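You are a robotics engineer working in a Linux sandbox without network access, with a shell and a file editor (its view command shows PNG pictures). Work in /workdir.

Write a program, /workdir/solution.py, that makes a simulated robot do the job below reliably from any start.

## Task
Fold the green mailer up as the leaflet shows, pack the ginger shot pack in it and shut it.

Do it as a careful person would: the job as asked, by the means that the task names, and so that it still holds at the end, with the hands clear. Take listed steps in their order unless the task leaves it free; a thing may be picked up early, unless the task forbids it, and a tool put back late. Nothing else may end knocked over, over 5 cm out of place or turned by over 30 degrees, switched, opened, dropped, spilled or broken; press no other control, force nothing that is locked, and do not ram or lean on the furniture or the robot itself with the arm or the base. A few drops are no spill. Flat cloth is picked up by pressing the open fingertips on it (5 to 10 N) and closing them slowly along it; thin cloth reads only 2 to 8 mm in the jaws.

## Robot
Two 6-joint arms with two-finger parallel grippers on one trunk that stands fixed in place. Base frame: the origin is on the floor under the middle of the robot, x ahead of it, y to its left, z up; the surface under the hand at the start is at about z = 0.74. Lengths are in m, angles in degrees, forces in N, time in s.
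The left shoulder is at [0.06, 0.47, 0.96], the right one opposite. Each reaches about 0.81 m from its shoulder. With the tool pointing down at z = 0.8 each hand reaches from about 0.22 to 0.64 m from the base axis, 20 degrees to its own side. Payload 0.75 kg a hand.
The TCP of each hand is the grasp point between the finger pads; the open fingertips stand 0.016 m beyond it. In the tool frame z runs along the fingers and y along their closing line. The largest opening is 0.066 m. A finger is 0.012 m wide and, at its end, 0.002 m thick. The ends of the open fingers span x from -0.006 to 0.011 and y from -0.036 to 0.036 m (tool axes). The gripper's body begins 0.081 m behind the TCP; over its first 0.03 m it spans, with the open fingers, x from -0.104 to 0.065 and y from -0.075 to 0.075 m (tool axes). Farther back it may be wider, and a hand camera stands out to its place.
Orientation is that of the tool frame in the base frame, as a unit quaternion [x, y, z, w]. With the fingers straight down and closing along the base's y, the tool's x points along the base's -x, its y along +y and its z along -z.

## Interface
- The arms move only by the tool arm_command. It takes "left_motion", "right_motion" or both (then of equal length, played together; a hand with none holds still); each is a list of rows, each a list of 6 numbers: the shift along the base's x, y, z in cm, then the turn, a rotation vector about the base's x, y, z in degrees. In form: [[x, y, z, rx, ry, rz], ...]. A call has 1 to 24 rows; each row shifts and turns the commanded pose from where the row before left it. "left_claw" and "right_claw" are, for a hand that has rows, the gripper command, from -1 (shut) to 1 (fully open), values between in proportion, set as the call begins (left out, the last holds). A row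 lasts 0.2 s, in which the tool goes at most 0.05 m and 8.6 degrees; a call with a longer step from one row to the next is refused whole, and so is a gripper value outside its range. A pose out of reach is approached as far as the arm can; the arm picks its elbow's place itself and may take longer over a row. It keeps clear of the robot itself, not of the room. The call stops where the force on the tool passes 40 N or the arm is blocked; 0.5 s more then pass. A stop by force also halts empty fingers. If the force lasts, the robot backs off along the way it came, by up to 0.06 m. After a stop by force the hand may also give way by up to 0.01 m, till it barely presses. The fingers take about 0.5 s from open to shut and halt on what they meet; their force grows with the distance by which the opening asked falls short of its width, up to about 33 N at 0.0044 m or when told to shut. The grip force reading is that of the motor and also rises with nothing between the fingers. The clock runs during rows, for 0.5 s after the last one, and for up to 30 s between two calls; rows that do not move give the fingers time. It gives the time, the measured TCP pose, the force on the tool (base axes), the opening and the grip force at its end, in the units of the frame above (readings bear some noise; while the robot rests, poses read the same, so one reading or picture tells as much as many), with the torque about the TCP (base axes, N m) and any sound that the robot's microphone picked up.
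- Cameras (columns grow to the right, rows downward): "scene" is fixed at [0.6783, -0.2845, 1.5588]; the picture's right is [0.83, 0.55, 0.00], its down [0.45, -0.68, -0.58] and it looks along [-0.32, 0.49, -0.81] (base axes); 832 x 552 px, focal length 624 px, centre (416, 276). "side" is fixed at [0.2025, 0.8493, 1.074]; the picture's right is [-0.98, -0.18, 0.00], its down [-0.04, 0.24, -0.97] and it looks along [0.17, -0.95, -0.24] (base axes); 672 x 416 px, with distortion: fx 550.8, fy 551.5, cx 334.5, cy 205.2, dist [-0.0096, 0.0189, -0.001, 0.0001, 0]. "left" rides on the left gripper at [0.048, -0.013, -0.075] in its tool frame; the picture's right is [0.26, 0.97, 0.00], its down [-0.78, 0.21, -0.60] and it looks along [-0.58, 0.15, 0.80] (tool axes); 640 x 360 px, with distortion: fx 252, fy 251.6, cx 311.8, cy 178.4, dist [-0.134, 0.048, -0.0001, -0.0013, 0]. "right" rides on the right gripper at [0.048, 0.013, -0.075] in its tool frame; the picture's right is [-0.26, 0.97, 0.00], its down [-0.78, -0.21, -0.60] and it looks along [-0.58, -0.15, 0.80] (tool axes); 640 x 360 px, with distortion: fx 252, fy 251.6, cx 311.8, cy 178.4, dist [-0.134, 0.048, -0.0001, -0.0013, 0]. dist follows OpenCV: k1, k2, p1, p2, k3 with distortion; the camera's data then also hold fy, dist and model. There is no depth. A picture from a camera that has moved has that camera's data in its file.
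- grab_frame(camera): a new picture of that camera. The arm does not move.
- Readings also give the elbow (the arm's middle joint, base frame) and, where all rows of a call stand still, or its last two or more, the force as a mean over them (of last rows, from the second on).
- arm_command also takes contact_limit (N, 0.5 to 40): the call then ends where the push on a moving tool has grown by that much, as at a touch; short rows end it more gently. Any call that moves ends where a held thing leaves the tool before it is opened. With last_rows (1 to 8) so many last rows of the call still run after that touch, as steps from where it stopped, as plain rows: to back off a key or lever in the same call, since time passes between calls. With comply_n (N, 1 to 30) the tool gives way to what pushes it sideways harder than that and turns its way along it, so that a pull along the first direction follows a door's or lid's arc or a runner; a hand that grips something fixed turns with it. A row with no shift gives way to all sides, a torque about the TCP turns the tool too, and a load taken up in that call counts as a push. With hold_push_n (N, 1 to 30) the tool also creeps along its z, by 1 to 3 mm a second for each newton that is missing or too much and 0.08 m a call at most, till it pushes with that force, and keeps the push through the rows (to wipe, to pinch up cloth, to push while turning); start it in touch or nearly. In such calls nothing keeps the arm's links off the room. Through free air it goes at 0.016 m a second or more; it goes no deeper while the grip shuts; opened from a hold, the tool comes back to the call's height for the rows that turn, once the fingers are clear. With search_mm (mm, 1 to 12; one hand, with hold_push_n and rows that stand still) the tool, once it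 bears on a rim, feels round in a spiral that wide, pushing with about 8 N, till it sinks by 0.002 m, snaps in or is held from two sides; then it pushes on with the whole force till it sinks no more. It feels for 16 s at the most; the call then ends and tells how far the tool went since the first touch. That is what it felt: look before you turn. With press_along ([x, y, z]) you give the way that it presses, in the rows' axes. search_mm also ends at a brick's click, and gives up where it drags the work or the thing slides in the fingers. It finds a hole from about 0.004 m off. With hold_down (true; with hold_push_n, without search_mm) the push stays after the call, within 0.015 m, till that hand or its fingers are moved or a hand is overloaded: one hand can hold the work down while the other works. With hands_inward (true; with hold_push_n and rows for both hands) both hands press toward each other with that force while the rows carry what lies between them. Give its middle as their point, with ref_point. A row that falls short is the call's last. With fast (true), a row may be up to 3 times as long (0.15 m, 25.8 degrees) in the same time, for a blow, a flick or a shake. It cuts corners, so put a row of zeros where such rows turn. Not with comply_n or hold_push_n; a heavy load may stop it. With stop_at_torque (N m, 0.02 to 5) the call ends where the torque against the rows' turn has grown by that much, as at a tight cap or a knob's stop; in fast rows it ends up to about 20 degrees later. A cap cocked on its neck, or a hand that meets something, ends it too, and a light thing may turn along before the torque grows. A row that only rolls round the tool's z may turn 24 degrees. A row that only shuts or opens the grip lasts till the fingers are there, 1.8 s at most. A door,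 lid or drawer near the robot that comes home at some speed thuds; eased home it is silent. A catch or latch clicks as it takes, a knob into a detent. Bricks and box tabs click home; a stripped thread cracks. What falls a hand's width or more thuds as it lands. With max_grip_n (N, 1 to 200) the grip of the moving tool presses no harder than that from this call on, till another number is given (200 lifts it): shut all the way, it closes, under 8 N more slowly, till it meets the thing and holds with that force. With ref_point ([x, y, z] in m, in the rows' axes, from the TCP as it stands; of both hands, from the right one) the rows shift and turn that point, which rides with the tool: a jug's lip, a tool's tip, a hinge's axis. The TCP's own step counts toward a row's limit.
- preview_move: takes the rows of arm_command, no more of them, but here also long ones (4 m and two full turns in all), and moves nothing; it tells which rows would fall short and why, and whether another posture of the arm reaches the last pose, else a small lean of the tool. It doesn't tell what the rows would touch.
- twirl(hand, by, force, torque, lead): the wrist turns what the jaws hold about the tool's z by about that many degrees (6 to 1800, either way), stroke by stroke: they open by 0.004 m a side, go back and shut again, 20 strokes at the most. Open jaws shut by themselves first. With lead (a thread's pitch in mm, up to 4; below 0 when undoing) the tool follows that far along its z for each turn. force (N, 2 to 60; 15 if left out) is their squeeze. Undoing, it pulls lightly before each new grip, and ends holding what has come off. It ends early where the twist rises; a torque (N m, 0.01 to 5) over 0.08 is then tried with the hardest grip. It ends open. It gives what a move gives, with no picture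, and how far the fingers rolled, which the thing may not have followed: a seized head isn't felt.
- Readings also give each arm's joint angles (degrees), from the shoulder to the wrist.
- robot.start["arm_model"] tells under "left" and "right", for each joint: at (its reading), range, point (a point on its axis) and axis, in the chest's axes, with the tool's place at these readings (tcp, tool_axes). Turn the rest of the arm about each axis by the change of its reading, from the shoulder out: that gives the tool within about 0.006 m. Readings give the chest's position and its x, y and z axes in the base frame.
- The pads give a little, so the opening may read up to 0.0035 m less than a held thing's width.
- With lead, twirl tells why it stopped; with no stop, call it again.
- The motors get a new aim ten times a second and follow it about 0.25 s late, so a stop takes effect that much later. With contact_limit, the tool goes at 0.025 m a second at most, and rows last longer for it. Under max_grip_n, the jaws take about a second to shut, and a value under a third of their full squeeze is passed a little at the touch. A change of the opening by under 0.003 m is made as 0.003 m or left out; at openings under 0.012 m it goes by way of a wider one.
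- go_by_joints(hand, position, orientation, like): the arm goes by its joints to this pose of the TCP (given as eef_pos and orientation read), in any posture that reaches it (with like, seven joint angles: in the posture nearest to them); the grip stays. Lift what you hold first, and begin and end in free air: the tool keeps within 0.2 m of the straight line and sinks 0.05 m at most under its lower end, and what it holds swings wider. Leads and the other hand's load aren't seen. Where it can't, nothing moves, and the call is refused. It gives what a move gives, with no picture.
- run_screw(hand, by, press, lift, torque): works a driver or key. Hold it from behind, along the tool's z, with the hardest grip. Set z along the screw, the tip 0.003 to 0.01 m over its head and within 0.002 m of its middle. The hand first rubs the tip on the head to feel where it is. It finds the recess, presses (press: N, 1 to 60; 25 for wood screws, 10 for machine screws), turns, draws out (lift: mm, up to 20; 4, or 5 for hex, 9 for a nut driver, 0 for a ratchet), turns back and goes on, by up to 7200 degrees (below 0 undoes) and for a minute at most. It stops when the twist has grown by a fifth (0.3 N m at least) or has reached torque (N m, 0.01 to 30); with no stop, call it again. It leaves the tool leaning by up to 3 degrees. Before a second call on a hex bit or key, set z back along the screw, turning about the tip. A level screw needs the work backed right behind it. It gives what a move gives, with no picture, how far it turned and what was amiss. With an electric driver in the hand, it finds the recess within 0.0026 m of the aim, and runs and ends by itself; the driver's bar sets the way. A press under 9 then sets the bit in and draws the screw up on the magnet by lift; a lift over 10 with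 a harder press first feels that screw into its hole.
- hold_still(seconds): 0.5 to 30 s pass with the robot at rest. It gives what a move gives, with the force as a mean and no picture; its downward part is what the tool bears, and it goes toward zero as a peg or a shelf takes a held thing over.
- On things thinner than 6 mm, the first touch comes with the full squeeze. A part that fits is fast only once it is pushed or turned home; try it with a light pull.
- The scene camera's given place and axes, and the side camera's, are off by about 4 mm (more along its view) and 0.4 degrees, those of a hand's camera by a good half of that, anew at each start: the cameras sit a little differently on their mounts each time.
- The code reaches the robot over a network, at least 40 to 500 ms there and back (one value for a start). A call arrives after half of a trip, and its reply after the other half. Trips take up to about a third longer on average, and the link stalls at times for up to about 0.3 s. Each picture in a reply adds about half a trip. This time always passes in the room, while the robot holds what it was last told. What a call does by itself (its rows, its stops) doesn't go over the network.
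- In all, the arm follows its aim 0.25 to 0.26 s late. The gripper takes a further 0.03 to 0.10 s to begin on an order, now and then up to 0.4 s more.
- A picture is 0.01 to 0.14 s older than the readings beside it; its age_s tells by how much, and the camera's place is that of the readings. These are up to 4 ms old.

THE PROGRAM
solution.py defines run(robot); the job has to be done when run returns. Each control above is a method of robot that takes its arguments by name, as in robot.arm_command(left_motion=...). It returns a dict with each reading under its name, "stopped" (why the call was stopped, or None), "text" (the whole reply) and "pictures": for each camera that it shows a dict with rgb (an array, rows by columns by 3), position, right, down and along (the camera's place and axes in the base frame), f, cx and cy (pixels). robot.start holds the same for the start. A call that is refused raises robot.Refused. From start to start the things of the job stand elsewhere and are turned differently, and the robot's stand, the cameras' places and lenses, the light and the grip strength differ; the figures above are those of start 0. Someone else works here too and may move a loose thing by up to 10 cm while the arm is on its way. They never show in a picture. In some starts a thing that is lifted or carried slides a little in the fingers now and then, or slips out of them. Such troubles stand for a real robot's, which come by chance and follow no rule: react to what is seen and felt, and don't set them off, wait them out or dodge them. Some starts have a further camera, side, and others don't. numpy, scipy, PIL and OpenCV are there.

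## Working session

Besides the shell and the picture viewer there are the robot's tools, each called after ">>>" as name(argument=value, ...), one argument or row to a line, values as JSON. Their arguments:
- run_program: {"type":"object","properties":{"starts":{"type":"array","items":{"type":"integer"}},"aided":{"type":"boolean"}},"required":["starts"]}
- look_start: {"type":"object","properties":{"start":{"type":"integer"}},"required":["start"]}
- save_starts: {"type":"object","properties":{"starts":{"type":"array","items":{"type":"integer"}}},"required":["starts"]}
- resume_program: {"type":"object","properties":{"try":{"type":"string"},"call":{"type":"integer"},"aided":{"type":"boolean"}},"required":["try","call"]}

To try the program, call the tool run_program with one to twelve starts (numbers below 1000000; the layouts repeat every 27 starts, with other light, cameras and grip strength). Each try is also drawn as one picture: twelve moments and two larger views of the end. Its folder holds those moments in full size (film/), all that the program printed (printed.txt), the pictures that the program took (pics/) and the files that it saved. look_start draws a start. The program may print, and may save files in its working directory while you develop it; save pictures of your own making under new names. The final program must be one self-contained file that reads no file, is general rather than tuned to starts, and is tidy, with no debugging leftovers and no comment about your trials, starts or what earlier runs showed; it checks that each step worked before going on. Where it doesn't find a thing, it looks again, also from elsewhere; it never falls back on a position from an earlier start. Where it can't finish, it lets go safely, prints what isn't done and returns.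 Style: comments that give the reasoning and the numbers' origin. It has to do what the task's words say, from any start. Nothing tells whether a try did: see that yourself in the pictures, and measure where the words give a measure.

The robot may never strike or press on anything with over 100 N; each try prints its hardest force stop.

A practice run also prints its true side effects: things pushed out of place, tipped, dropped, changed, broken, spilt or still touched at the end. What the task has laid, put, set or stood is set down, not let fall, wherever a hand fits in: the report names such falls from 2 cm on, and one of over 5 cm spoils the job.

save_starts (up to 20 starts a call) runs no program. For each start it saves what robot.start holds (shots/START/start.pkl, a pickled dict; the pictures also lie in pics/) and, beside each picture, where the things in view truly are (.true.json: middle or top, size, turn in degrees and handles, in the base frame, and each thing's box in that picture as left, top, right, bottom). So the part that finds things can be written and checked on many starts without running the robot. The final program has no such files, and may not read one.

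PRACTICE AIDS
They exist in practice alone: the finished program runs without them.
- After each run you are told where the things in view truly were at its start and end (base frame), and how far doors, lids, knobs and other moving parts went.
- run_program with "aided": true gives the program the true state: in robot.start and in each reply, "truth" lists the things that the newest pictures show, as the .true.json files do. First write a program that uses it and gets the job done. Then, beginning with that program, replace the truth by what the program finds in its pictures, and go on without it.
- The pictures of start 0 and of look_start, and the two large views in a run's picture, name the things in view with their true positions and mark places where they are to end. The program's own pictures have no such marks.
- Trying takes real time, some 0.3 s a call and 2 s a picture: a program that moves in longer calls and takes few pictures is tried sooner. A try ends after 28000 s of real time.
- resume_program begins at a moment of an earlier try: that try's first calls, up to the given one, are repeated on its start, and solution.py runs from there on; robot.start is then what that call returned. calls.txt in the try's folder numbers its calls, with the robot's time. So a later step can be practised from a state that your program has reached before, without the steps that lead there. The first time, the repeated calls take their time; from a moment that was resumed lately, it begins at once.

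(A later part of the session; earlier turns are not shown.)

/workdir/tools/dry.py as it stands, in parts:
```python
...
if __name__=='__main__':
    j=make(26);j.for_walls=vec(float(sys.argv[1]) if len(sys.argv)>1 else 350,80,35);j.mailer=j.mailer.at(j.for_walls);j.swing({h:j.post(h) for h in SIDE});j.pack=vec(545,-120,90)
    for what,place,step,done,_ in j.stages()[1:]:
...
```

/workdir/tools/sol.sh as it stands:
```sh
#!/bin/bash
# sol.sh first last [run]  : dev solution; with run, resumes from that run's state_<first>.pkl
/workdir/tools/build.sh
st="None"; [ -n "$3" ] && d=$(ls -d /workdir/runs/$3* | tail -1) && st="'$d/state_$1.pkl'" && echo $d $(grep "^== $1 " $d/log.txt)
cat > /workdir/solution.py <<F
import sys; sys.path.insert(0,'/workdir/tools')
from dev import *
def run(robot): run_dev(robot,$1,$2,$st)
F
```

```bash
cd /workdir; sed -n 301,600p src/p6_folds.py; cat src/p7_job.py
```

```text
        def on(angle, push=3):
            lean_x, lean_y = lookup(angle, [(0, 0, 46), (40, 0, 44), (70, -6, 34), (100, -10, 26)])
            c, s = np.cos(rad(angle)), np.sin(rad(angle))
            return at(88.2 + 37 * c + 1.5 * s, 1.4 + 37 * s - 1.5 * c, lean_y, (-push * s, push * c), lean_x)

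        # The hand only lies down as it goes in, which keeps its body off what stands farther out.
        self.enter(hand, at(205, 60, 32), at(203, 25, 32), opening=FULL)
        self.move(hand, at(198, 9, 32), step=8)
        self.move(hand, at(192, 3, 33), step=4)
        self.move(hand, at(175, 3, 38), at(158, 3, 46, (-1, 0)), at(150, 3, 46, (-1, 0)), at(128, 5, 46, (-3, 2)), step=8)
        self.move(hand, *map(on, range(18, 91, 8)), step=8)
        self.expect(hand + " outer", 51, 14)
        self.wait(6)
        self.move(hand, on(75, 0), on(60, 0), on(45, 0))
        self.move(hand, at(137, 35, 44), at(158, 62, 44), at(215, 75, 40))

    def straddle(self, hand, opening, y, z, lean_y=0, force=(0, 0)):
        """The jaws over the double wall; they lean to the front to keep the camera off the lid."""
        return self.outer_pad(hand, opening, y, z, (-9, lean_y, 0), force)

    def roll_side(self, hand):
        """Roll the flap over the ears with the inner finger, and go down with the jaws round the double wall.

        The finger pushes close to the flap's two creases. So the first of them, which is to drive
        the tabs down into their slots, gets the larger moment and is bent farthest.
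        """
        def back_of_finger(y, z, lean_y=27, x_heading=0, force=(0, 0)):
            return self.at(hand, (0, y, z), tool(-9, lean_y, x_heading), vec(3, 13, 16), vec(0, *force))

        if self.mailer[hand + " top"] + self.mailer[hand + " inner"] < 75:
            self.enter(hand, back_of_finger(190, 90, 18, 10), back_of_finger(190, 60, 18, 10), opening=24)
            self.move(hand, back_of_finger(165, 50, 20, 8), back_of_finger(128, 64, 25, 4))
            self.move(hand, back_of_finger(100, 69, force=(-2, 0)), back_of_finger(83, 68, force=(-4, 0)), step=8)
            self.move(hand, back_of_finger(76, 64, force=(-4, -2)), back_of_finger(71, 56, force=(-3, -5)), step=4)
        else:
            # A flap that was rolled before hangs too low for that: the outer finger raises the wall first.
            self.enter(hand, self.straddle(hand, FULL, 140, 90, 24), opening=FULL)
            self.move(hand, self.straddle(hand, FULL, 132, 32, 27))
            self.move(hand, self.straddle(hand, FULL, 108, 38, 27, (-2, 0)),
                      self.straddle(hand, FULL, 92, 43, 27, (-4, 0)), step=6)
            self.move(hand, self.straddle(hand, 24, 92, 43, 27, (-4, 0)), opening=24, still=3)
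        self.expect(hand + " top", 45, 12)
        self.expect(hand + " inner", 40, 20)
        for opening, z, lean_y, down, rows in ((24, 36, 27, 7, 2), (24, 28, 20, 7, 2), (24, 21, 12, 5, 10), (27, 9, 0, 1, 1)):
            self.move(hand, self.straddle(hand, opening, 92, z, lean_y, (-1, -down)), step=4, opening=opening, still=rows)

    def latch_side(self, hand):
        """Squeeze the wall's foot to its thickness of 10 mm, where the tabs stand over their slots."""
        for _ in range(3):
            self.move(hand, self.straddle(hand, 16, 90, 9), opening=10, still=4, touching=True)
            if self.arms[hand].opening < 12.5:
                break
            # The tabs jam on the base; rolling the hand outwards lifts them.
            self.move(hand, self.straddle(hand, 15, 90, 11, 5, (5, 4)), turn=2, still=3)
        self.move(hand, self.straddle(hand, 10, 90, 12), still=2, touching=True)
        self.move(hand, self.straddle(hand, 10, 90, 5, force=(0, -3)), step=2, still=3)
        self.move(hand, self.straddle(hand, 14, 92, 6), opening=14, still=2, touching=True)
        self.move(hand, self.straddle(hand, 30, 100, 12), opening=30, still=2, step=30)
        self.move(hand, self.straddle(hand, 30, 100, 75, 5))
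        for name, angle, spread in (("outer", 72, 12), ("top", 60, 10), ("inner", 85, 15)):
            self.expect(f"{hand} {name}", angle, spread)

    def press_side(self, hand, x):
        """Press on the double wall's inner edge: the tabs click at 5 N and are home at about 22 N."""
        def at(z, push=0):
            return self.at(hand, (x, 84, z), tool(-9, 0, 0), force=-UP * push)

        self.move(hand, at(75), opening=0, still=2)
        self.move(hand, at(56), step=8)
        self.move(hand, at(52, 22), step=4, still=4)
        bore = abs(self.where(hand)[2] - 52) < 6
        self.move(hand, at(75))
        for name, angle in (("outer", 89.5), ("top", 88), ("inner", 91), ("front ear", 89.5), ("back ear", 89.5)):
            self.expect(f"{hand} {name}", angle, 1.5)
        self.expect("back", 88, 2)
        return bore

    def fold_side(self, hand):
        def bent(*names):
            return sum(self.mailer[f"{hand} {name}"] for name in names)

        def again():
            self.leave(hand)
            self.look()

        holder, clicks = OTHER[hand], self.clicks
        self.pinch_front(holder, 44, tool(0, 20, 270))
        self.lean(holder, (0, 0, -15))
        self.look()
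        if self.mailer["back"] < 83:
            self.square_back(hand)
        for _ in range(3):
            if bent("outer", "top", "inner") < 12:
                self.curl_side(hand)
                again()
        if bent("outer") < 35:
            self.raise_side(hand)
            again()
        for _ in range(3):
            if 35 <= bent("outer") < 80:
                self.roll_side(hand)
                self.latch_side(hand)
                again()
        if bent("outer") < 80:
            raise Trouble(f"the {hand} side wall does not stay up")
        self.enter(hand, self.straddle(hand, 0, 100, 90), opening=0)
        # First in the middle, then over each tab if the two have not been heard.
        for x in (0, -25, 15):
            if self.press_side(hand, x):
                self.locked.add(hand)
            if hand in self.locked and self.clicks >= clicks + 2:
                break
        self.release_front(holder)

    def pack_in_box(self):
        return self.packed or len(self.locked) == 2 and norm(self.pack[:2] - self.mailer.pose[:2]) < 70

    def put_pack_in(self):
        """Bring the pack, or take it again if it lies askew in the box, and set it down in the middle."""
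        def at(x, y, z, turn=0, push=0):
            # The hand is tilted towards the front, since the lid stands where the gripper's body would be.
            R = self.mailer.axes @ yaw(turn) @ expm(rad([0, -15, 0])) @ yaw(-90) @ grasp
            return Pose(self.mailer.centre + self.mailer.axes @ vec(x, y, z) - R @ TIP, R, -UP * push)

        def inspect():
            self.move(RIGHT, at(-20, -35, 100))
            seen = find_pack([self.picture(RIGHT)], self.mailer.pose[:2], (48, 64))
            if seen is None:
                raise Trouble("the pack is not seen in the box")
            x, y, _ = vec(*(seen - self.mailer.pose)[:2], 0) @ self.mailer.axes
            turn = wrap(seen[2] - self.mailer["base"] - 90, 180)
            # The lid's wings will come down 9 mm from the pack's ends, the tuck flap 20 mm before it.
            self.packed = x > -14 and abs(y) + 0.4 * abs(turn) < 7
            return x, y, turn

        if self.pack_in_box():
            grasp = tool(0, 0, 0)
            self.enter(RIGHT, at(-16, -150, 100), opening=FULL)
            x, y, turn = inspect()
            x = min(x, 3)       # farther back the hand would push the lid
            self.move(RIGHT, at(x - 16, y, 90, turn), at(x - 6, y, 48, turn), at(x, y, 31, turn), step=8, touching=True)
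            self.grip(RIGHT, 0, still=8, max_grip_n=10)
        else:
            grasp = self.take_pack()
            # It goes round the lid, and is only lifted as far as the wall needs: it may slip.
            outwards = max(215 - self.where(RIGHT)[1], 0)
            self.move(RIGHT, self.now(RIGHT, UP * 22), step=8, **HELD)
            self.move(RIGHT, self.now(RIGHT, UP * 25), self.now(RIGHT, (0, outwards, 25)), at(-10, -215, 75),
                      at(-10, -170, 92), at(-10, 0, 92), **HELD)
            self.move(RIGHT, at(-9, 0, 52), at(-4, 0, 44), step=8, **HELD)
        self.move(RIGHT, at(0, 0, 31, push=3), step=4, touching=True)
        self.release_pack(61)
        self.move(RIGHT, at(-6, 0, 48), at(-16, 0, 90))
        inspect()
        self.move(RIGHT, at(-16, -150, 100))

    def hold_tuck(self, hand):
        """Hold the mailer by the upright tuck flap: that steadies the lid while a wing is folded."""
        R = tool(0, 22, 90)

        def at(y, z, push=0):
            return self.at(hand, (55, y, z), R, force=-UP * push)

        self.hover(hand, lambda: self.at(hand, (55, 170, 170), tool(0, 35, 90)), 33)
        self.move(hand, at(102, 175), step=25, turn=8)
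        self.move(hand, at(32, 172), at(-8, 142))
        self.move(hand, at(-8, 142), opening=0, still=3, touching=True)
        if not 0.5 < self.arms[hand].opening < 8:
            raise Trouble("the tuck flap is not between the fingers")
        self.move(hand, at(-8, 142, 15))
        self.look()

    def release_tuck(self, hand):
        R = tool(0, 22, 90)
        self.lean(hand, NO_FORCE)
        self.move(hand, self.at(hand, (55, 0, 150), R), opening=33, still=2)
        self.move(hand, self.at(hand, (55, 40, 172), R), self.at(hand, (55, 115, 180), R), step=25)

    def squeeze_wing(self, hand):
        """Push the wing round with the finger behind it, then squeeze it flat onto the lid."""
        R, crease = tool(0, 85, 90), vec(55.5, 77.2, 118)

        def at(opening, x, y, force=(0, 0)):
            return self.at(hand, crease + (x, y, 0), R, vec(3, np.sign(-R[0, 1]) * opening / 2, 16), vec(*force, 0))

        self.enter(hand, at(36, 18, 65), opening=36)
        self.move(hand, at(36, 18, 25))
        self.move(hand, at(36, -10, 27, (-2, 0)), at(36, -26, 24, (-2, -1)), at(36, -33, 12, (-1, -2)),
                  at(36, -30, 0, (0, -2)), at(36, -28, -6, (0, -2)), step=6)
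        self.move(hand, at(27, -23, -10, (0, -2)), at(27, -22, -27, (0, -1)), opening=27, step=6)
        self.move(hand, at(0, -1.5, -27), opening=0, still=3, touching=True)
        if not 4 < self.arms[hand].opening < 10:
            raise Trouble(f"the {hand} wing is not flat on the lid between the fingers")

    def release_wing(self, hand, opening):
        self.grip(hand, opening, still=2)
        self.move(hand, self.now(hand, (0, 75, 5)))
        self.expect(hand + " wing", 102, 3)

    def fold_left_wing(self):
        self.hold_tuck(RIGHT)
        self.squeeze_wing(LEFT)
        self.wait(5)
        self.release_wing(LEFT, 50)
        self.release_tuck(RIGHT)

    def on_lid(self, angle, lean, finger, opening, up, out, force=(0, 0)):
        """The left hand's front (1) or back (-1) finger at a point that turns with the lid round its crease."""
        turn, R = expm(rad([0, -angle, 0])), tool(0, 22, 90)
        return self.at(LEFT, vec(WALL_X, 0, 49.5) + turn @ vec(out, -30, up), expm(rad([0, -lean, 0])) @ R,
                       vec(3, finger * np.sign(-R[0, 1]) * opening / 2, 16), -turn @ vec(force[0], 0, force[1]))

    def shut_lid(self):
        """Fold the right wing and the tuck flap, and take the lid down with the flap still bent.

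        The lid has no catch: the flap has to spring against the front wall to hold it. So the flap
        is bent no farther than it needs to get in.
        """
        def on_tuck(x, z, lean_x, force=(0, 0), y=-30):
            R = tool(lean_x, 22, 90)
            return self.at(LEFT, (55.5 + x, y, 151 + z), R, vec(3, np.sign(-R[0, 1]) * 17, 16), vec(force[0], 0, force[1]))

        self.hold_tuck(LEFT)
        self.squeeze_wing(RIGHT)
        self.lean(RIGHT, (0, 0, -6))
        self.release_tuck(LEFT)
        self.move(LEFT, on_tuck(22, 32, -12, y=115), on_tuck(22, 27, -12), step=20, opening=34)
        self.move(LEFT, on_tuck(-10, 29, -12, (-3, 0)), on_tuck(-28, 26, -12, (-4, -2)), on_tuck(-35, 14, -8, (-2, -3)),
                  on_tuck(-31, 0, -3, (0, -5)), on_tuck(-27, -9, 0, (0, -5)), step=6)
        self.expect("tuck", 113, 7)
        self.release_wing(RIGHT, 40)
        self.look()
        # The right fingertips stand behind the back wall, in line with the push of closing. They come
        # from aslant, so that the gripper's body stays beside the mailer.
        R = tool(34, 44, 52)
        self.move(RIGHT, self.at(RIGHT, (100, 150, 90), R), self.at(RIGHT, (85, 65, 30), R), step=25, turn=8, opening=0)
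        self.move(RIGHT, self.at(RIGHT, (55, 45, 22), R, leading(R, heading(180), tip_corners())), step=8, touching=True)
        self.move(LEFT, *(self.on_lid(angle, lean, 1, 34, 92, -26, (0.5, 5)) for angle, lean in (
            (10, 3), (25, 8), (40, 13), (55, 20), (62, 25), (68, 30), (74, 35))), step=6)
        self.move(LEFT, self.on_lid(76, 12, -1, 34, 76, 1.5, (2, 0)))
        self.press_lid(5)
        self.move(RIGHT, self.at(RIGHT, (85, 65, 30), R), self.at(RIGHT, (85, 150, 90), R))

    def press_lid(self, seconds):
        """One finger presses the lid home, the other stands clear before the front wall."""
        for angle, push in ((82, 3), (88, 5), (91, 12)):
            self.move(LEFT, self.on_lid(angle, 5, -1, 42, 77, 1.5, (push, 0)), step=4, still=3, opening=42)
        self.expect("lid", 88, 10)
        self.expect("tuck", 90, 7)
        self.wait(seconds)
        self.move(LEFT, self.on_lid(88, 5, -1, 42, 77, 11), self.on_lid(88, 5, -1, 42, 77, 70))

    def press_lid_again(self):
        angle = self.mailer["lid"]
        self.hover(LEFT, lambda: self.on_lid(angle, 5, -1, 42, 77, 70), 42)
        self.move(LEFT, self.on_lid(angle, 5, -1, 42, 77, 10))
        self.press_lid(12)


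# ---------------------------------------------------------------- the job

# A stage: what it is called, the mailer's place for it, the step, whether it is done, and the folds it changes.
Stage = namedtuple("Stage", "what place step done folds")


class Job(Folder):
    """Runs the folds in the leaflet's order, each until it is seen to be done."""

    def back_off(self):
        """Take both hands out the way they went in, the last to move first; a carried pack goes back to its place."""
        for hand in sorted(SIDE, key=lambda hand: hand != self.last_moved):
            arm = self.arms[hand]
            trail, arm.trail = arm.trail, []
            if trail:
                # The last move may have been stopped or blocked on its way.
                postures, opening = trail[-1]
                trail[-1] = postures[:1 + np.argmin(norm(np.array(postures) - arm.q, axis=1))], opening
            for postures, opening in trail[::-1]:
                with suppress(Trouble):
                    if opening > arm.claw:
                        self.grip(hand, opening)
                    self.play({hand: [(q, NO_FORCE) for q in postures[::-1]]}, still=0, touching=True)
            with suppress(Trouble):
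                self.grip(hand, max(arm.claw, min(arm.opening + 10, FULL)), max_grip_n=200)
                self.move(hand, self.now(hand, UP * max(90 - self.where(hand)[2], 0)))

    def stand_by(self):
        """Both hands go to their posts and look; if the mailer is not seen, they look again from higher up."""
        self.leave(LEFT, RIGHT)
        try:
            self.look(shift=8)
        except Trouble:
            self.move_together({hand: [self.now(hand, (-30, 20, 70))] for hand in SIDE})
            self.look(shift=12)
            self.leave(LEFT, RIGHT)

    def bring(self, place):
        """Put the pack out of the way, and the mailer at a working place unless it is near enough."""
        for _ in range(7):
            if not self.packed:
                self.find_pack()
            aside = None if self.pack_in_box() else self.parking_place()
            if aside is not None:
                self.park_pack(aside)
            elif norm(self.mailer.pose[:2] - place[:2]) < 14 and abs(self.mailer["base"] - place[2]) < 6.5:
                return
            elif self.mailer["front"] < 60:
                self.drag_blank(place)
            else:
                self.carry(place)
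                self.stand_by()
        raise Trouble("the mailer could not be slid to its place")

    def attempt(self, stage, tries=4):
        for _ in range(tries):
            if stage.done():
                return
            try:
                if stage.place is not None:
                    self.bring(stage.place)
                stage.step()
            except Trouble as trouble:
                print(f"While {stage.what}: {trouble}.")
                self.back_off()
                for name in stage.folds:
                    self.expect(name, self.mailer[name], 20)
            self.stand_by()
        if not stage.done():
            raise Trouble(f"{stage.what} did not succeed")

    def stages(self):
        def fold(what, place, step, least, *folds):
            return Stage(what, place, step, lambda: min(self.mailer[name] for name in folds) >= least, folds)

        def ears(hand):
            return fold(f"folding the {hand} ears", FOR_SIDES, lambda: self.fold_ears(hand), 60,
                        hand + " front ear", hand + " back ear")

        def side(hand, place):
            return Stage(f"locking the {hand} side wall", place, lambda: self.fold_side(hand), lambda: hand in self.locked,
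                         (hand + " outer", hand + " top"))

        return [
            Stage("laying the blank out", self.for_walls, lambda: self.calibrate(SECOND_SURVEY),
                  lambda: len(self.calibration.blanks) > 1, ()),
            fold("folding the front wall", self.for_walls, self.fold_front, 72, "front"),
            fold("raising the back wall", self.for_walls, self.start_back, 25, "back"),
            fold("folding the back wall", self.for_walls, self.fold_back, 74, "back"),
            ears(LEFT),
            ears(RIGHT),
            side(RIGHT, FOR_SIDES),
            side(LEFT, FOR_LID),
            Stage("putting the pack in", FOR_LID, self.put_pack_in, lambda: self.packed, ()),
            fold("folding the left wing", FOR_LID, self.fold_left_wing, 85, "left wing"),
            fold("shutting the lid", FOR_LID, self.shut_lid, 55, "lid"),
            fold("pressing the lid home", None, self.press_lid_again, 86, "lid"),
        ]


def run(robot):
    job = Job(robot)
    try:
        job.get_ready()
        for stage in job.stages():
            job.attempt(stage)
        print("The mailer is folded, packed and shut.")
    except (Trouble, robot.Refused) as trouble:
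        job.back_off()
        left = [stage.what for stage in job.stages() if not stage.done()]
        print(f"Stopped: {trouble}. Not done: {', '.join(left)}.")
```

```bash
cd /workdir; tools/build.sh; sed -i 's/j.pack=vec(545,-120,90)/j.pack=vec(516,-216,-90)/' tools/dry.py; cat tools/build.sh; cat /tmp/t4.py; time python3 tools/dry.py 2>&1 | tail -50
```

```text
#!/bin/bash
cat /workdir/src/p[0-9]*.py > /workdir/tools/main.py
import sys;sys.path.insert(0,'/workdir/tools')
from dry import *
for s in range(27):
    j=make(s);print('==',s,g(j.mailer.pose),'pack',g(j.pack));st=common.start(s);j.views=[View('scene',st['pictures']['scene'])]
    try:
        frame = Mailer().at((330, 30, 0));j.swing({hand: j.at(hand, (0, 290, 215), tool(0, 15, 90), frame=frame) for hand in SIDE})
        j.swing({h:j.post(h) for h in SIDE});n=[]
        for hand in SIDE:
            P=[j.survey_pose(hand,tool(*l)) for l in FIRST_SURVEY];n.append(sum(p is not None for p in P))
            for p in filter(None,P): j.swing({hand:p})
            j.swing({hand:j.post(hand)})
        fw=vec(np.clip(j.mailer.pose[0]-20,350,380),80,35)
        if min(n)<5: print('  survey',n)
        j.clutter=lambda:cKDTree([(600,y) for y in range(-400,200,5)])
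        j.for_walls=fw;pl=j.parking_place()
        if pl is not None: j.park_pack(pl);j.pack=pl
        j.drag_blank(fw)
        while norm(j.mailer.pose-fw)>14: print("  again",g(j.mailer.pose));j.drag_blank(fw)
        print('  grasp',j.pack_grasp(j.pack,j.mailer)[0] is not None)
    except Trouble: print(traceback.format_exc()[-300:])
== folding the front wall 22
== raising the back wall 310
== folding the back wall 591
== folding the left ears 813
   push_ear:1398 l minx 187
   push_ear:1399 l wrist 14
== folding the right ears 1236
   push_ear:1398 r minx 186
== locking the right side wall 1540
   roll_side:1507 r hands 20
== locking the left side wall 2194
   roll_side:1507 l hands 20
== putting the pack in 2900
TOOK 516,-216,-90 err  w 54.0 lean 0
== folding the left wing 3053
== shutting the lid 3232
   shut_lid:1687 r card 6
   shut_lid:1690 l card 4
   shut_lid:1699 r hands 20
   shut_lid:1702 l card 8
== pressing the lid home 3562
real	0m9.221s
user	0m9.226s
sys	0m0.092s
```

```bash
cd /workdir; tools/sol.sh -1 99; cat solution.py
```

```text
import sys; sys.path.insert(0,'/workdir/tools')
from dev import *
def run(robot): run_dev(robot,-1,99,None)
```

>>> run_program(
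  starts=[0,2,7,11,19,22],
  aided=true,
)

```text
start 0: the program ran to its end; ended at 1285 s after 589 calls; force stops 0; side effects: none; picture: runs/064_start0/film.png
truly, at the start (base frame, m): green mailer middle [0.283, 0.094, 0.741], turned -70.0 degrees; ginger shot pack middle [0.393, -0.127, 0.758], turned 5.0 degrees; green mailer inside top [0.287, 0.096, 0.743], turned -70.0 degrees; green mailer right inner wall middle [0.341, -0.062, 0.741], turned to 0.0 degrees (shut 90.0, open 0.0); green mailer right wall top middle [0.332, -0.037, 0.741], turned to 0.0 degrees (shut 90.0, open 0.0); green mailer right outer wall middle [0.322, -0.011, 0.741], turned to 0.0 degrees (shut 90.0, open 0.0); green mailer right front ear middle [0.25, -0.032, 0.741], turned to -0.0 degrees (shut 90.0, open 0.0); kale wad middle [0.381, -0.25, 0.764], turned -85.0 degrees; green mailer left lid wing middle [0.393, 0.236, 0.741], turned to 0.0 degrees (shut 90.0, open 0.0); green mailer right back ear middle [0.391, 0.02, 0.741], turned to 0.0 degrees (shut 90.0, open 0.0); pineapple cube middle [0.31, -0.275, 0.764], turned -111.0 degrees; green mailer tuck flap middle [0.492, 0.172, 0.741], turned to 0.0 degrees (shut 90.0, open 0.0); green mailer lid middle [0.425, 0.147, 0.741], turned to -0.0 degrees (shut 90.0, open 0.0); green mailer left back ear middle [0.316, 0.221, 0.741], turned to 0.0 degrees (shut 90.0, open 0.0); kale wad middle [0.377, -0.307, 0.764], turned -98.0 degrees; green mailer back wall middle [0.355, 0.121, 0.741], turned to -0.0 degrees (shut 90.0, open 0.0)
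truly, at the end (base frame, m): green mailer middle [0.349, 0.017, 0.741], turned -94.0 degrees; ginger shot pack middle [0.35, 0.014, 0.761], turned 88.0 degrees; green mailer inside top [0.353, 0.016, 0.743], turned -94.0 degrees; kale wad middle [0.381, -0.25, 0.764], turned -85.0 degrees; pineapple cube middle [0.31, -0.275, 0.764], turned -111.0 degrees; green mailer right wall top middle [0.343, -0.068, 0.789], turned to 94.2 degrees (shut 90.0, open 0.0); green mailer left wall top middle [0.355, 0.102, 0.79], turned to 87.1 degrees (shut 90.0, open 0.0); green mailer right outer wall middle [0.342, -0.072, 0.766], turned to 89.4 degrees (shut 90.0, open 0.0); green mailer left outer wall middle [0.355, 0.105, 0.766], turned to 89.4 degrees (shut 90.0, open 0.0); kale wad middle [0.377, -0.307, 0.764], turned -98.0 degrees; green mailer left front ear middle [0.325, 0.104, 0.764], turned to 89.4 degrees (shut 90.0, open 0.0); green mailer right back ear middle [0.372, -0.07, 0.764], turned to 89.5 degrees (shut 90.0, open 0.0); green mailer right inner wall middle [0.343, -0.065, 0.765], turned to 84.9 degrees (shut 90.0, open 0.0); green mailer left inner wall middle [0.354, 0.098, 0.766], turned to 92.1 degrees (shut 90.0, open 0.0); green mailer right front ear middle [0.313, -0.066, 0.764], turned to 89.4 degrees (shut 90.0, open 0.0); green mailer right lid wing middle [0.344, -0.056, 0.77], turned to 103.3 degrees (shut 90.0, open 0.0)
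truly, parts that move: green mailer right inner wall turns from 90 (shut) to 0 (open) degrees: 0 at the start, 0 to 99.5 on the way, 84.9 at the end; green mailer right wall top turns from 90 (shut) to 0 (open) degrees: 0 at the start, -0.2 to 98.9 on the way, 94.2 at the end; green mailer right outer wall turns from 90 (shut) to 0 (open) degrees: 0 at the start, 0 to 90.6 on the way, 89.4 at the end; green mailer right front ear turns from 90 (shut) to 0 (open) degrees: -0 at the start, -13.4 to 147.1 on the way, 89.4 at the end; green mailer left lid wing turns from 90 (shut) to 0 (open) degrees: 0 at the start, 0 to 172 on the way, 102.3 at the end; green mailer right back ear turns from 90 (shut) to 0 (open) degrees: 0 at the start, -17.5 to 148.4 on the way, 89.5 at the end; green mailer tuck flap turns from 90 (shut) to 0 (open) degrees: 0 at the start, 0 to 114.4 on the way, 88.1 at the end; green mailer lid turns from 90 (shut) to 0 (open) degrees: -0 at the start, -1 to 91.4 on the way, 91.4 at the end

start 2: the program ran to its end; ended at 1107 s after 608 calls; force stops 0; side effects: tb kale1 was pushed out of place; picture: runs/064_start2/film.png
truly, at the start (base frame, m): green mailer middle [0.34, 0.206, 0.741], turned -69.0 degrees; ginger shot pack middle [0.368, -0.099, 0.758], turned -158.0 degrees; green mailer inside top [0.344, 0.208, 0.743], turned -69.0 degrees; green mailer right inner wall middle [0.399, 0.05, 0.741], turned to 0.0 degrees (shut 90.0, open 0.0); green mailer right wall top middle [0.389, 0.075, 0.741], turned to 0.0 degrees (shut 90.0, open 0.0); green mailer right front ear middle [0.307, 0.079, 0.741], turned to -0.0 degrees (shut 90.0, open 0.0); green mailer left lid wing middle [0.45, 0.348, 0.741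], turned to 0.0 degrees (shut 90.0, open 0.0); green mailer left back ear middle [0.372, 0.333, 0.741], turned to 0.0 degrees (shut 90.0, open 0.0); green mailer right outer wall middle [0.38, 0.101, 0.741], turned to 0.0 degrees (shut 90.0, open 0.0); kale wad middle [0.381, -0.2, 0.764], turned -85.0 degrees; green mailer left inner wall middle [0.281, 0.362, 0.741], turned to 0.0 degrees (shut 90.0, open 0.0); green mailer left wall top middle [0.291, 0.337, 0.741], turned to 0.0 degrees (shut 90.0, open 0.0); green mailer left outer wall middle [0.3, 0.312, 0.741], turned to -0.0 degrees (shut 90.0, open 0.0); pineapple cube middle [0.31, -0.225, 0.764], turned -111.0 degrees; green mailer right back ear middle [0.448, 0.132, 0.741], turned to 0.0 degrees (shut 90.0, open 0.0); green mailer lid middle [0.482, 0.26, 0.741], turned to -0.0 degrees (shut 90.0, open 0.0)
truly, at the end (base frame, m): green mailer middle [0.355, 0.008, 0.741], turned -95.0 degrees; ginger shot pack middle [0.359, 0.005, 0.761], turned -95.0 degrees; green mailer inside top [0.359, 0.008, 0.743], turned -95.0 degrees; pineapple cube middle [0.31, -0.225, 0.764], turned -111.0 degrees; kale wad middle [0.377, -0.257, 0.764], turned -98.0 degrees; green mailer left wall top middle [0.362, 0.093, 0.789], turned to 94.4 degrees (shut 90.0, open 0.0); pineapple cube middle [0.305, -0.285, 0.764], turned -97.0 degrees; green mailer right wall top middle [0.347, -0.077, 0.789], turned to 94.0 degrees (shut 90.0, open 0.0); small chopping board middle [0.345, -0.285, 0.746], turned -90.0 degrees; kale wad middle [0.385, -0.315, 0.764], turned -110.0 degrees; green mailer left outer wall middle [0.363, 0.096, 0.766], turned to 89.4 degrees (shut 90.0, open 0.0); green mailer right outer wall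 middle [0.346, -0.08, 0.766], turned to 89.4 degrees (shut 90.0, open 0.0); green mailer left front ear middle [0.332, 0.096, 0.764], turned to 89.4 degrees (shut 90.0, open 0.0); green mailer right back ear middle [0.376, -0.079, 0.764], turned to 89.5 degrees (shut 90.0, open 0.0); green mailer left inner wall middle [0.362, 0.089, 0.765], turned to 84.7 degrees (shut 90.0, open 0.0); green mailer right inner wall middle [0.347, -0.073, 0.765], turned to 85.2 degrees (shut 90.0, open 0.0)
truly, parts that move: green mailer right inner wall turns from 90 (shut) to 0 (open) degrees: 0 at the start, 0 to 99.7 on the way, 85.2 at the end; green mailer right wall top turns from 90 (shut) to 0 (open) degrees: 0 at the start, -0.2 to 99.8 on the way, 94 at the end; green mailer right front ear turns from 90 (shut) to 0 (open) degrees: -0 at the start, -12.1 to 148.8 on the way, 89.4 at the end; green mailer left lid wing turns from 90 (shut) to 0 (open) degrees: 0 at the start, 0 to 172 on the way, 101.5 at the end; green mailer left back ear turns from 90 (shut) to 0 (open) degrees: 0 at the start, -27.1 to 147.9 on the way, 89.5 at the end; green mailer right outer wall turns from 90 (shut) to 0 (open) degrees: 0 at the start, 0 to 90.5 on the way, 89.4 at the end; green mailer left inner wall turns from 90 (shut) to 0 (open) degrees: 0 at the start, 0 to 98.6 on the way, 84.7 at the end; green mailer left wall top turns from 90 (shut) to 0 (open) degrees: 0 at the start, 0 to 99.7 on the way, 94.4 at the end
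While putting the pack in: the pack has slipped out of the fingers.

start 7: the program ran to its end; ended at 1470 s after 793 calls; force stops 0; side effects: none; picture: runs/064_start7/film.png
truly, at the start (base frame, m): green mailer middle [0.267, 0.012, 0.741], turned -127.0 degrees; ginger shot pack middle [0.409, -0.276, 0.758], turned 163.0 degrees; green mailer inside top [0.271, 0.009, 0.743], turned -127.0 degrees; green mailer left back ear middle [0.393, 0.051, 0.741], turned to 0.0 degrees (shut 90.0, open 0.0); green mailer left outer wall middle [0.336, 0.101, 0.741], turned to -0.0 degrees (shut 90.0, open 0.0); green mailer left wall top middle [0.353, 0.123, 0.741], turned to 0.0 degrees (shut 90.0, open 0.0); green mailer left inner wall middle [0.369, 0.144, 0.741], turned to 0.0 degrees (shut 90.0, open 0.0); green mailer back wall middle [0.328, -0.035, 0.741], turned to -0.0 degrees (shut 90.0, open 0.0); kale wad middle [0.381, -0.4, 0.764], turned -85.0 degrees; green mailer left lid wing middle [0.446, -0.006, 0.741], turned to 0.0 degrees (shut 90.0, open 0.0); green mailer left front ear middle [0.273, 0.143, 0.741], turned to -0.0 degrees (shut 90.0, open 0.0); green mailer lid middle [0.388, -0.08, 0.741], turned to -0.0 degrees (shut 90.0, open 0.0); pineapple cube middle [0.31, -0.425, 0.764], turned -111.0 degrees; green mailer front wall middle [0.207, 0.058, 0.741], turned to 0.0 degrees (shut 90.0, open 0.0); kale wad middle [0.377, -0.457, 0.764], turned -98.0 degrees; green mailer right lid wing middle [0.332, -0.156, 0.741], turned to 0.0 degrees (shut 90.0, open 0.0)
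truly, at the end (base frame, m): green mailer middle [0.444, -0.022, 0.741], turned -93.0 degrees; ginger shot pack middle [0.432, -0.03, 0.761], turned -81.0 degrees; green mailer inside top [0.448, -0.022, 0.743], turned -93.0 degrees; green mailer right wall top middle [0.44, -0.107, 0.789], turned to 92.4 degrees (shut 90.0, open 0.0); green mailer right lid wing middle [0.47, -0.096, 0.839], turned to 103.2 degrees (shut 90.0, open 0.0); green mailer right outer wall middle [0.44, -0.11, 0.766], turned to 89.4 degrees (shut 90.0, open 0.0); green mailer right inner wall middle [0.44, -0.103, 0.766], turned to 86.7 degrees (shut 90.0, open 0.0); green mailer left wall top middle [0.45, 0.095, 0.782], turned to 57.3 degrees (shut 90.0, open 0.0); green mailer right back ear middle [0.47, -0.108, 0.764], turned to 89.4 degrees (shut 90.0, open 0.0); green mailer left inner wall middle [0.448, 0.071, 0.788], turned to 64.1 degrees (shut 90.0, open 0.0); green mailer left front ear middle [0.418, 0.066, 0.764], turned to 85.9 degrees (shut 90.0, open 0.0); green mailer left lid wing middle [0.477, 0.051, 0.839], turned to 100.6 degrees (shut 90.0, open 0.0); green mailer left outer wall middle [0.449, 0.082, 0.76], turned to 51.2 degrees (shut 90.0, open 0.0); green mailer tuck flap middle [0.464, -0.023, 0.896], turned to 67.8 degrees (shut 90.0, open 0.0); green mailer front wall middle [0.391, -0.019, 0.765], turned to 89.4 degrees (shut 90.0, open 0.0); green mailer left back ear middle [0.478, 0.063, 0.764], turned to 86.7 degrees (shut 90.0, open 0.0)
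truly, parts that move: green mailer left back ear turns from 90 (shut) to 0 (open) degrees: 0 at the start, -17.1 to 147.2 on the way, 86.7 at the end; green mailer left outer wall turns from 90 (shut) to 0 (open) degrees: -0 at the start, -0 to 90.6 on the way, 51.2 at the end; green mailer left wall top turns from 90 (shut) to 0 (open) degrees: 0 at the start, 0 to 99.8 on the way, 57.3 at the end; green mailer left inner wall turns from 90 (shut) to 0 (open) degrees: 0 at the start, 0 to 108.8 on the way, 64.1 at the end; green mailer back wall turns from 90 (shut) to 0 (open) degrees: -0 at the start, -0 to 143.8 on the way, 90.4 at the end; green mailer left lid wing turns from 90 (shut) to 0 (open) degrees: 0 at the start, 0 to 172 on the way, 100.6 at the end; green mailer left front ear turns from 90 (shut) to 0 (open) degrees: -0 at the start, -20.1 to 146.8 on the way, 85.9 at the end; green mailer lid turns from 90 (shut) to 0 (open) degrees: -0 at the start, -4.2 to 18.7 on the way, 6.7 at the end
While shutting the lid: the right arm would run into a joint's stop.
While shutting the lid: the tuck flap is not between the fingers.
While shutting the lid: the tuck flap is not between the fingers.
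While shutting the lid: the tuck flap is not between the fingers.

start 11: the program ran to its end; ended at 1292 s after 655 calls; force stops 0; side effects: none; picture: runs/064_start11/film.png
truly, at the start (base frame, m): green mailer middle [0.383, 0.127, 0.741], turned -67.0 degrees; ginger shot pack middle [0.661, -0.173, 0.758], turned 0.0 degrees; green mailer inside top [0.387, 0.128, 0.743], turned -67.0 degrees; small mixer base middle [0.375, -0.675, 0.758], turned -90.0 degrees; drying rest middle [0.415, -0.79, 0.747], turned -90.0 degrees; green mailer left outer wall middle [0.339, 0.23, 0.741], turned to -0.0 degrees (shut 90.0, open 0.0); green mailer left wall top middle [0.328, 0.255, 0.741], turned to 0.0 degrees (shut 90.0, open 0.0); green mailer left back ear middle [0.41, 0.255, 0.741], turned to 0.0 degrees (shut 90.0, open 0.0); green mailer left inner wall middle [0.317, 0.28, 0.741], turned to 0.0 degrees (shut 90.0, open 0.0); green mailer left front ear middle [0.272, 0.196, 0.741], turned to -0.0 degrees (shut 90.0, open 0.0); green mailer back wall middle [0.454, 0.157, 0.741], turned to -0.0 degrees (shut 90.0, open 0.0); green mailer front wall middle [0.313, 0.097, 0.741], turned to 0.0 degrees (shut 90.0, open 0.0); travel blender motor middle [0.535, -0.54, 0.791], turned -90.0 degrees; green mailer left lid wing middle [0.486, 0.274, 0.741], turned to 0.0 degrees (shut 90.0, open 0.0); green mailer lid middle [0.522, 0.187, 0.741], turned to -0.0 degrees (shut 90.0, open 0.0); green mailer right outer wall middle [0.428, 0.023, 0.741], turned to 0.0 degrees (shut 90.0, open 0.0)
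truly, at the end (base frame, m): green mailer middle [0.402, 0.002, 0.741], turned -76.0 degrees; ginger shot pack middle [0.4, -0.01, 0.761], turned 107.0 degrees; green mailer inside top [0.406, 0.003, 0.743], turned -76.0 degrees; green mailer left lid wing middle [0.415, 0.081, 0.839], turned to 101.7 degrees (shut 90.0, open 0.0); pineapple cube middle [0.41, -0.275, 0.764], turned -111.0 degrees; green mailer left wall top middle [0.382, 0.085, 0.79], turned to 87.6 degrees (shut 90.0, open 0.0); kale wad middle [0.481, -0.25, 0.764], turned -85.0 degrees; green mailer right lid wing middle [0.45, -0.062, 0.839], turned to 102.5 degrees (shut 90.0, open 0.0); green mailer right wall top middle [0.422, -0.081, 0.789], turned to 93.7 degrees (shut 90.0, open 0.0); green mailer left back ear middle [0.412, 0.092, 0.764], turned to 89.4 degrees (shut 90.0, open 0.0); green mailer right front ear middle [0.393, -0.088, 0.764], turned to 89.4 degrees (shut 90.0, open 0.0); green mailer left outer wall middle [0.382, 0.088, 0.766], turned to 89.4 degrees (shut 90.0, open 0.0); green mailer right outer wall middle [0.423, -0.084, 0.766], turned to 89.4 degrees (shut 90.0, open 0.0); green mailer left inner wall middle [0.383, 0.081, 0.766], turned to 91.5 degrees (shut 90.0, open 0.0); pineapple cube middle [0.405, -0.335, 0.764], turned -97.0 degrees; green mailer right inner wall middle [0.421, -0.077, 0.765], turned to 85.4 degrees (shut 90.0, open 0.0)
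truly, parts that move: green mailer left outer wall turns from 90 (shut) to 0 (open) degrees: -0 at the start, -0 to 90.6 on the way, 89.4 at the end; green mailer left wall top turns from 90 (shut) to 0 (open) degrees: 0 at the start, 0 to 99.7 on the way, 87.6 at the end; green mailer left back ear turns from 90 (shut) to 0 (open) degrees: 0 at the start, -16.5 to 146.9 on the way, 89.4 at the end; green mailer left inner wall turns from 90 (shut) to 0 (open) degrees: 0 at the start, 0 to 100 on the way, 91.5 at the end; green mailer left front ear turns from 90 (shut) to 0 (open) degrees: -0 at the start, -14.7 to 144.3 on the way, 89.4 at the end; green mailer back wall turns from 90 (shut) to 0 (open) degrees: -0 at the start, -0 to 143.6 on the way, 89.1 at the end; green mailer front wall turns from 90 (shut) to 0 (open) degrees: 0 at the start, 0 to 141.6 on the way, 89.1 at the end; green mailer left lid wing turns from 90 (shut) to 0 (open) degrees: 0 at the start, 0 to 172 on the way, 101.7 at the end
While shutting the lid: the right arm would run into a joint's stop.
While shutting the lid: the right hand has not got to where it was sent.
While shutting the lid: the tuck flap is not between the fingers.
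While shutting the lid: the right hand has not got to where it was sent.

start 19: the program ran to its end; ended at 116 s after 78 calls; force stops 0; side effects: none; picture: runs/064_start19/film.png
truly, at the start (base frame, m): green mailer middle [0.396, 0.204, 0.741], turned -75.0 degrees; ginger shot pack middle [0.509, -0.064, 0.758], turned 122.0 degrees; green mailer inside top [0.4, 0.205, 0.743], turned -75.0 degrees; green mailer left front ear middle [0.295, 0.287, 0.741], turned to -0.0 degrees (shut 90.0, open 0.0); green mailer front wall middle [0.323, 0.183, 0.741], turned to 0.0 degrees (shut 90.0, open 0.0); green mailer left outer wall middle [0.366, 0.312, 0.741], turned to -0.0 degrees (shut 90.0, open 0.0); green mailer left wall top middle [0.359, 0.338, 0.741], turned to 0.0 degrees (shut 90.0, open 0.0); green mailer left inner wall middle [0.352, 0.364, 0.741], turned to 0.0 degrees (shut 90.0, open 0.0); green mailer left back ear middle [0.44, 0.327, 0.741], turned to 0.0 degrees (shut 90.0, open 0.0); green mailer back wall middle [0.47, 0.224, 0.741], turned to -0.0 degrees (shut 90.0, open 0.0); green mailer right front ear middle [0.352, 0.08, 0.741], turned to -0.0 degrees (shut 90.0, open 0.0); green mailer right outer wall middle [0.426, 0.095, 0.741], turned to 0.0 degrees (shut 90.0, open 0.0); green mailer right wall top middle [0.433, 0.069, 0.741], turned to 0.0 degrees (shut 90.0, open 0.0); green mailer right back ear middle [0.497, 0.12, 0.741], turned to 0.0 degrees (shut 90.0, open 0.0); green mailer left lid wing middle [0.518, 0.335, 0.741], turned to 0.0 degrees (shut 90.0, open 0.0); green mailer lid middle [0.542, 0.244, 0.741], turned to -0.0 degrees (shut 90.0, open 0.0)
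truly, at the end (base frame, m): green mailer middle [0.396, 0.204, 0.741], turned -75.0 degrees; ginger shot pack middle [0.526, -0.055, 0.758], turned 124.0 degrees; green mailer inside top [0.4, 0.205, 0.743], turned -75.0 degrees; green mailer left inner wall middle [0.352, 0.364, 0.741], turned to 0.0 degrees (shut 90.0, open 0.0); green mailer right inner wall middle [0.441, 0.043, 0.741], turned to 0.0 degrees (shut 90.0, open 0.0); green mailer left wall top middle [0.359, 0.338, 0.741], turned to 0.0 degrees (shut 90.0, open 0.0); green mailer right wall top middle [0.433, 0.069, 0.741], turned to 0.0 degrees (shut 90.0, open 0.0); green mailer right front ear middle [0.352, 0.08, 0.741], turned to -0.0 degrees (shut 90.0, open 0.0); green mailer left back ear middle [0.44, 0.327, 0.741], turned to 0.0 degrees (shut 90.0, open 0.0); green mailer left outer wall middle [0.366, 0.312, 0.741], turned to -0.0 degrees (shut 90.0, open 0.0); green mailer right outer wall middle [0.426, 0.095, 0.741], turned to 0.0 degrees (shut 90.0, open 0.0); green mailer left lid wing middle [0.518, 0.335, 0.741], turned to 0.0 degrees (shut 90.0, open 0.0); green mailer left front ear middle [0.295, 0.287, 0.741], turned to -0.0 degrees (shut 90.0, open 0.0); green mailer right back ear middle [0.497, 0.12, 0.741], turned to 0.0 degrees (shut 90.0, open 0.0); green mailer front wall middle [0.323, 0.183, 0.741], turned to 0.0 degrees (shut 90.0, open 0.0); kale wad middle [0.481, -0.2, 0.764], turned -85.0 degrees
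truly, parts that move: green mailer left front ear turns from 90 (shut) to 0 (open) degrees: -0 at the start, -0 to -0 on the way, -0 at the end; green mailer front wall turns from 90 (shut) to 0 (open) degrees: 0 at the start, 0 to 0 on the way, 0 at the end; green mailer left outer wall turns from 90 (shut) to 0 (open) degrees: -0 at the start, -0 to -0 on the way, -0 at the end; green mailer left wall top turns from 90 (shut) to 0 (open) degrees: 0 at the start, 0 to 0 on the way, 0 at the end; green mailer left inner wall turns from 90 (shut) to 0 (open) degrees: 0 at the start, 0 to 0 on the way, 0 at the end; green mailer left back ear turns from 90 (shut) to 0 (open) degrees: 0 at the start, 0 to 0 on the way, 0 at the end; green mailer back wall turns from 90 (shut) to 0 (open) degrees: -0 at the start, -0 to -0 on the way, -0 at the end; green mailer right front ear turns from 90 (shut) to 0 (open) degrees: -0 at the start, -0 to -0 on the way, -0 at the end
While laying the blank out: the pack has slipped out of the fingers.
While laying the blank out: the pack lies out of reach.
While laying the blank out: the pack lies out of reach.
While laying the blank out: the pack lies out of reach.

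start 22: the program ran to its end; ended at 1179 s after 659 calls; force stops 0; side effects: none; picture: runs/064_start22/film.png
truly, at the start (base frame, m): green mailer middle [0.4, 0.157, 0.741], turned -63.0 degrees; ginger shot pack middle [0.391, -0.134, 0.758], turned -171.0 degrees; green mailer inside top [0.404, 0.158, 0.743], turned -63.0 degrees; green mailer left back ear middle [0.419, 0.286, 0.741], turned to 0.0 degrees (shut 90.0, open 0.0); green mailer left outer wall middle [0.35, 0.257, 0.741], turned to -0.0 degrees (shut 90.0, open 0.0); green mailer left wall top middle [0.337, 0.282, 0.741], turned to 0.0 degrees (shut 90.0, open 0.0); green mailer left inner wall middle [0.325, 0.306, 0.741], turned to 0.0 degrees (shut 90.0, open 0.0); green mailer left lid wing middle [0.494, 0.309, 0.741], turned to 0.0 degrees (shut 90.0, open 0.0); green mailer back wall middle [0.469, 0.191, 0.741], turned to -0.0 degrees (shut 90.0, open 0.0); green mailer left front ear middle [0.285, 0.219, 0.741], turned to -0.0 degrees (shut 90.0, open 0.0); green mailer lid middle [0.535, 0.225, 0.741], turned to -0.0 degrees (shut 90.0, open 0.0); green mailer front wall middle [0.332, 0.122, 0.741], turned to 0.0 degrees (shut 90.0, open 0.0); green mailer right front ear middle [0.381, 0.027, 0.741], turned to -0.0 degrees (shut 90.0, open 0.0); green mailer tuck flap middle [0.599, 0.256, 0.741], turned to 0.0 degrees (shut 90.0, open 0.0); green mailer right back ear middle [0.515, 0.094, 0.741], turned to 0.0 degrees (shut 90.0, open 0.0); green mailer right lid wing middle [0.579, 0.141, 0.741], turned to 0.0 degrees (shut 90.0, open 0.0)
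truly, at the end (base frame, m): green mailer middle [0.381, 0.041, 0.741], turned -71.0 degrees; ginger shot pack middle [0.383, 0.042, 0.761], turned -71.0 degrees; green mailer inside top [0.385, 0.042, 0.743], turned -71.0 degrees; green mailer left lid wing middle [0.384, 0.12, 0.838], turned to 100.5 degrees (shut 90.0, open 0.0); green mailer left wall top middle [0.344, 0.15, 0.784], turned to 44.1 degrees (shut 90.0, open 0.0); green mailer left inner wall middle [0.352, 0.127, 0.79], turned to 75.7 degrees (shut 90.0, open 0.0); kale wad middle [0.431, -0.25, 0.764], turned -85.0 degrees; green mailer right wall top middle [0.409, -0.04, 0.789], turned to 92.8 degrees (shut 90.0, open 0.0); pineapple cube middle [0.36, -0.275, 0.764], turned -111.0 degrees; green mailer right lid wing middle [0.432, -0.019, 0.838], turned to 102.9 degrees (shut 90.0, open 0.0); green mailer left back ear middle [0.382, 0.132, 0.765], turned to 86.5 degrees (shut 90.0, open 0.0); green mailer right front ear middle [0.381, -0.049, 0.764], turned to 89.4 degrees (shut 90.0, open 0.0); green mailer left outer wall middle [0.348, 0.137, 0.761], turned to 55.2 degrees (shut 90.0, open 0.0); green mailer right outer wall middle [0.41, -0.043, 0.766], turned to 89.4 degrees (shut 90.0, open 0.0); green mailer right inner wall middle [0.408, -0.036, 0.766], turned to 86.3 degrees (shut 90.0, open 0.0); green mailer left front ear middle [0.325, 0.113, 0.764], turned to 86.7 degrees (shut 90.0, open 0.0)
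truly, parts that move: green mailer left back ear turns from 90 (shut) to 0 (open) degrees: 0 at the start, -8.8 to 148.4 on the way, 86.5 at the end; green mailer left outer wall turns from 90 (shut) to 0 (open) degrees: -0 at the start, -0 to 90.6 on the way, 55.2 at the end; green mailer left wall top turns from 90 (shut) to 0 (open) degrees: 0 at the start, 0 to 99.2 on the way, 44.1 at the end; green mailer left inner wall turns from 90 (shut) to 0 (open) degrees: 0 at the start, 0 to 108.9 on the way, 75.7 at the end; green mailer left lid wing turns from 90 (shut) to 0 (open) degrees: 0 at the start, 0 to 172 on the way, 100.5 at the end; green mailer back wall turns from 90 (shut) to 0 (open) degrees: -0 at the start, -0 to 140.3 on the way, 88.6 at the end; green mailer left front ear turns from 90 (shut) to 0 (open) degrees: -0 at the start, -14.3 to 145.1 on the way, 86.7 at the end; green mailer lid turns from 90 (shut) to 0 (open) degrees: -0 at the start, -1 to 34.9 on the way, 11.5 at the end
While shutting the lid: the left hand has not got to where it was sent.
While shutting the lid: the right hand has not got to where it was sent.
While shutting the lid: the right hand has not got to where it was sent.
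While shutting the lid: the right hand has not got to where it was sent.
```

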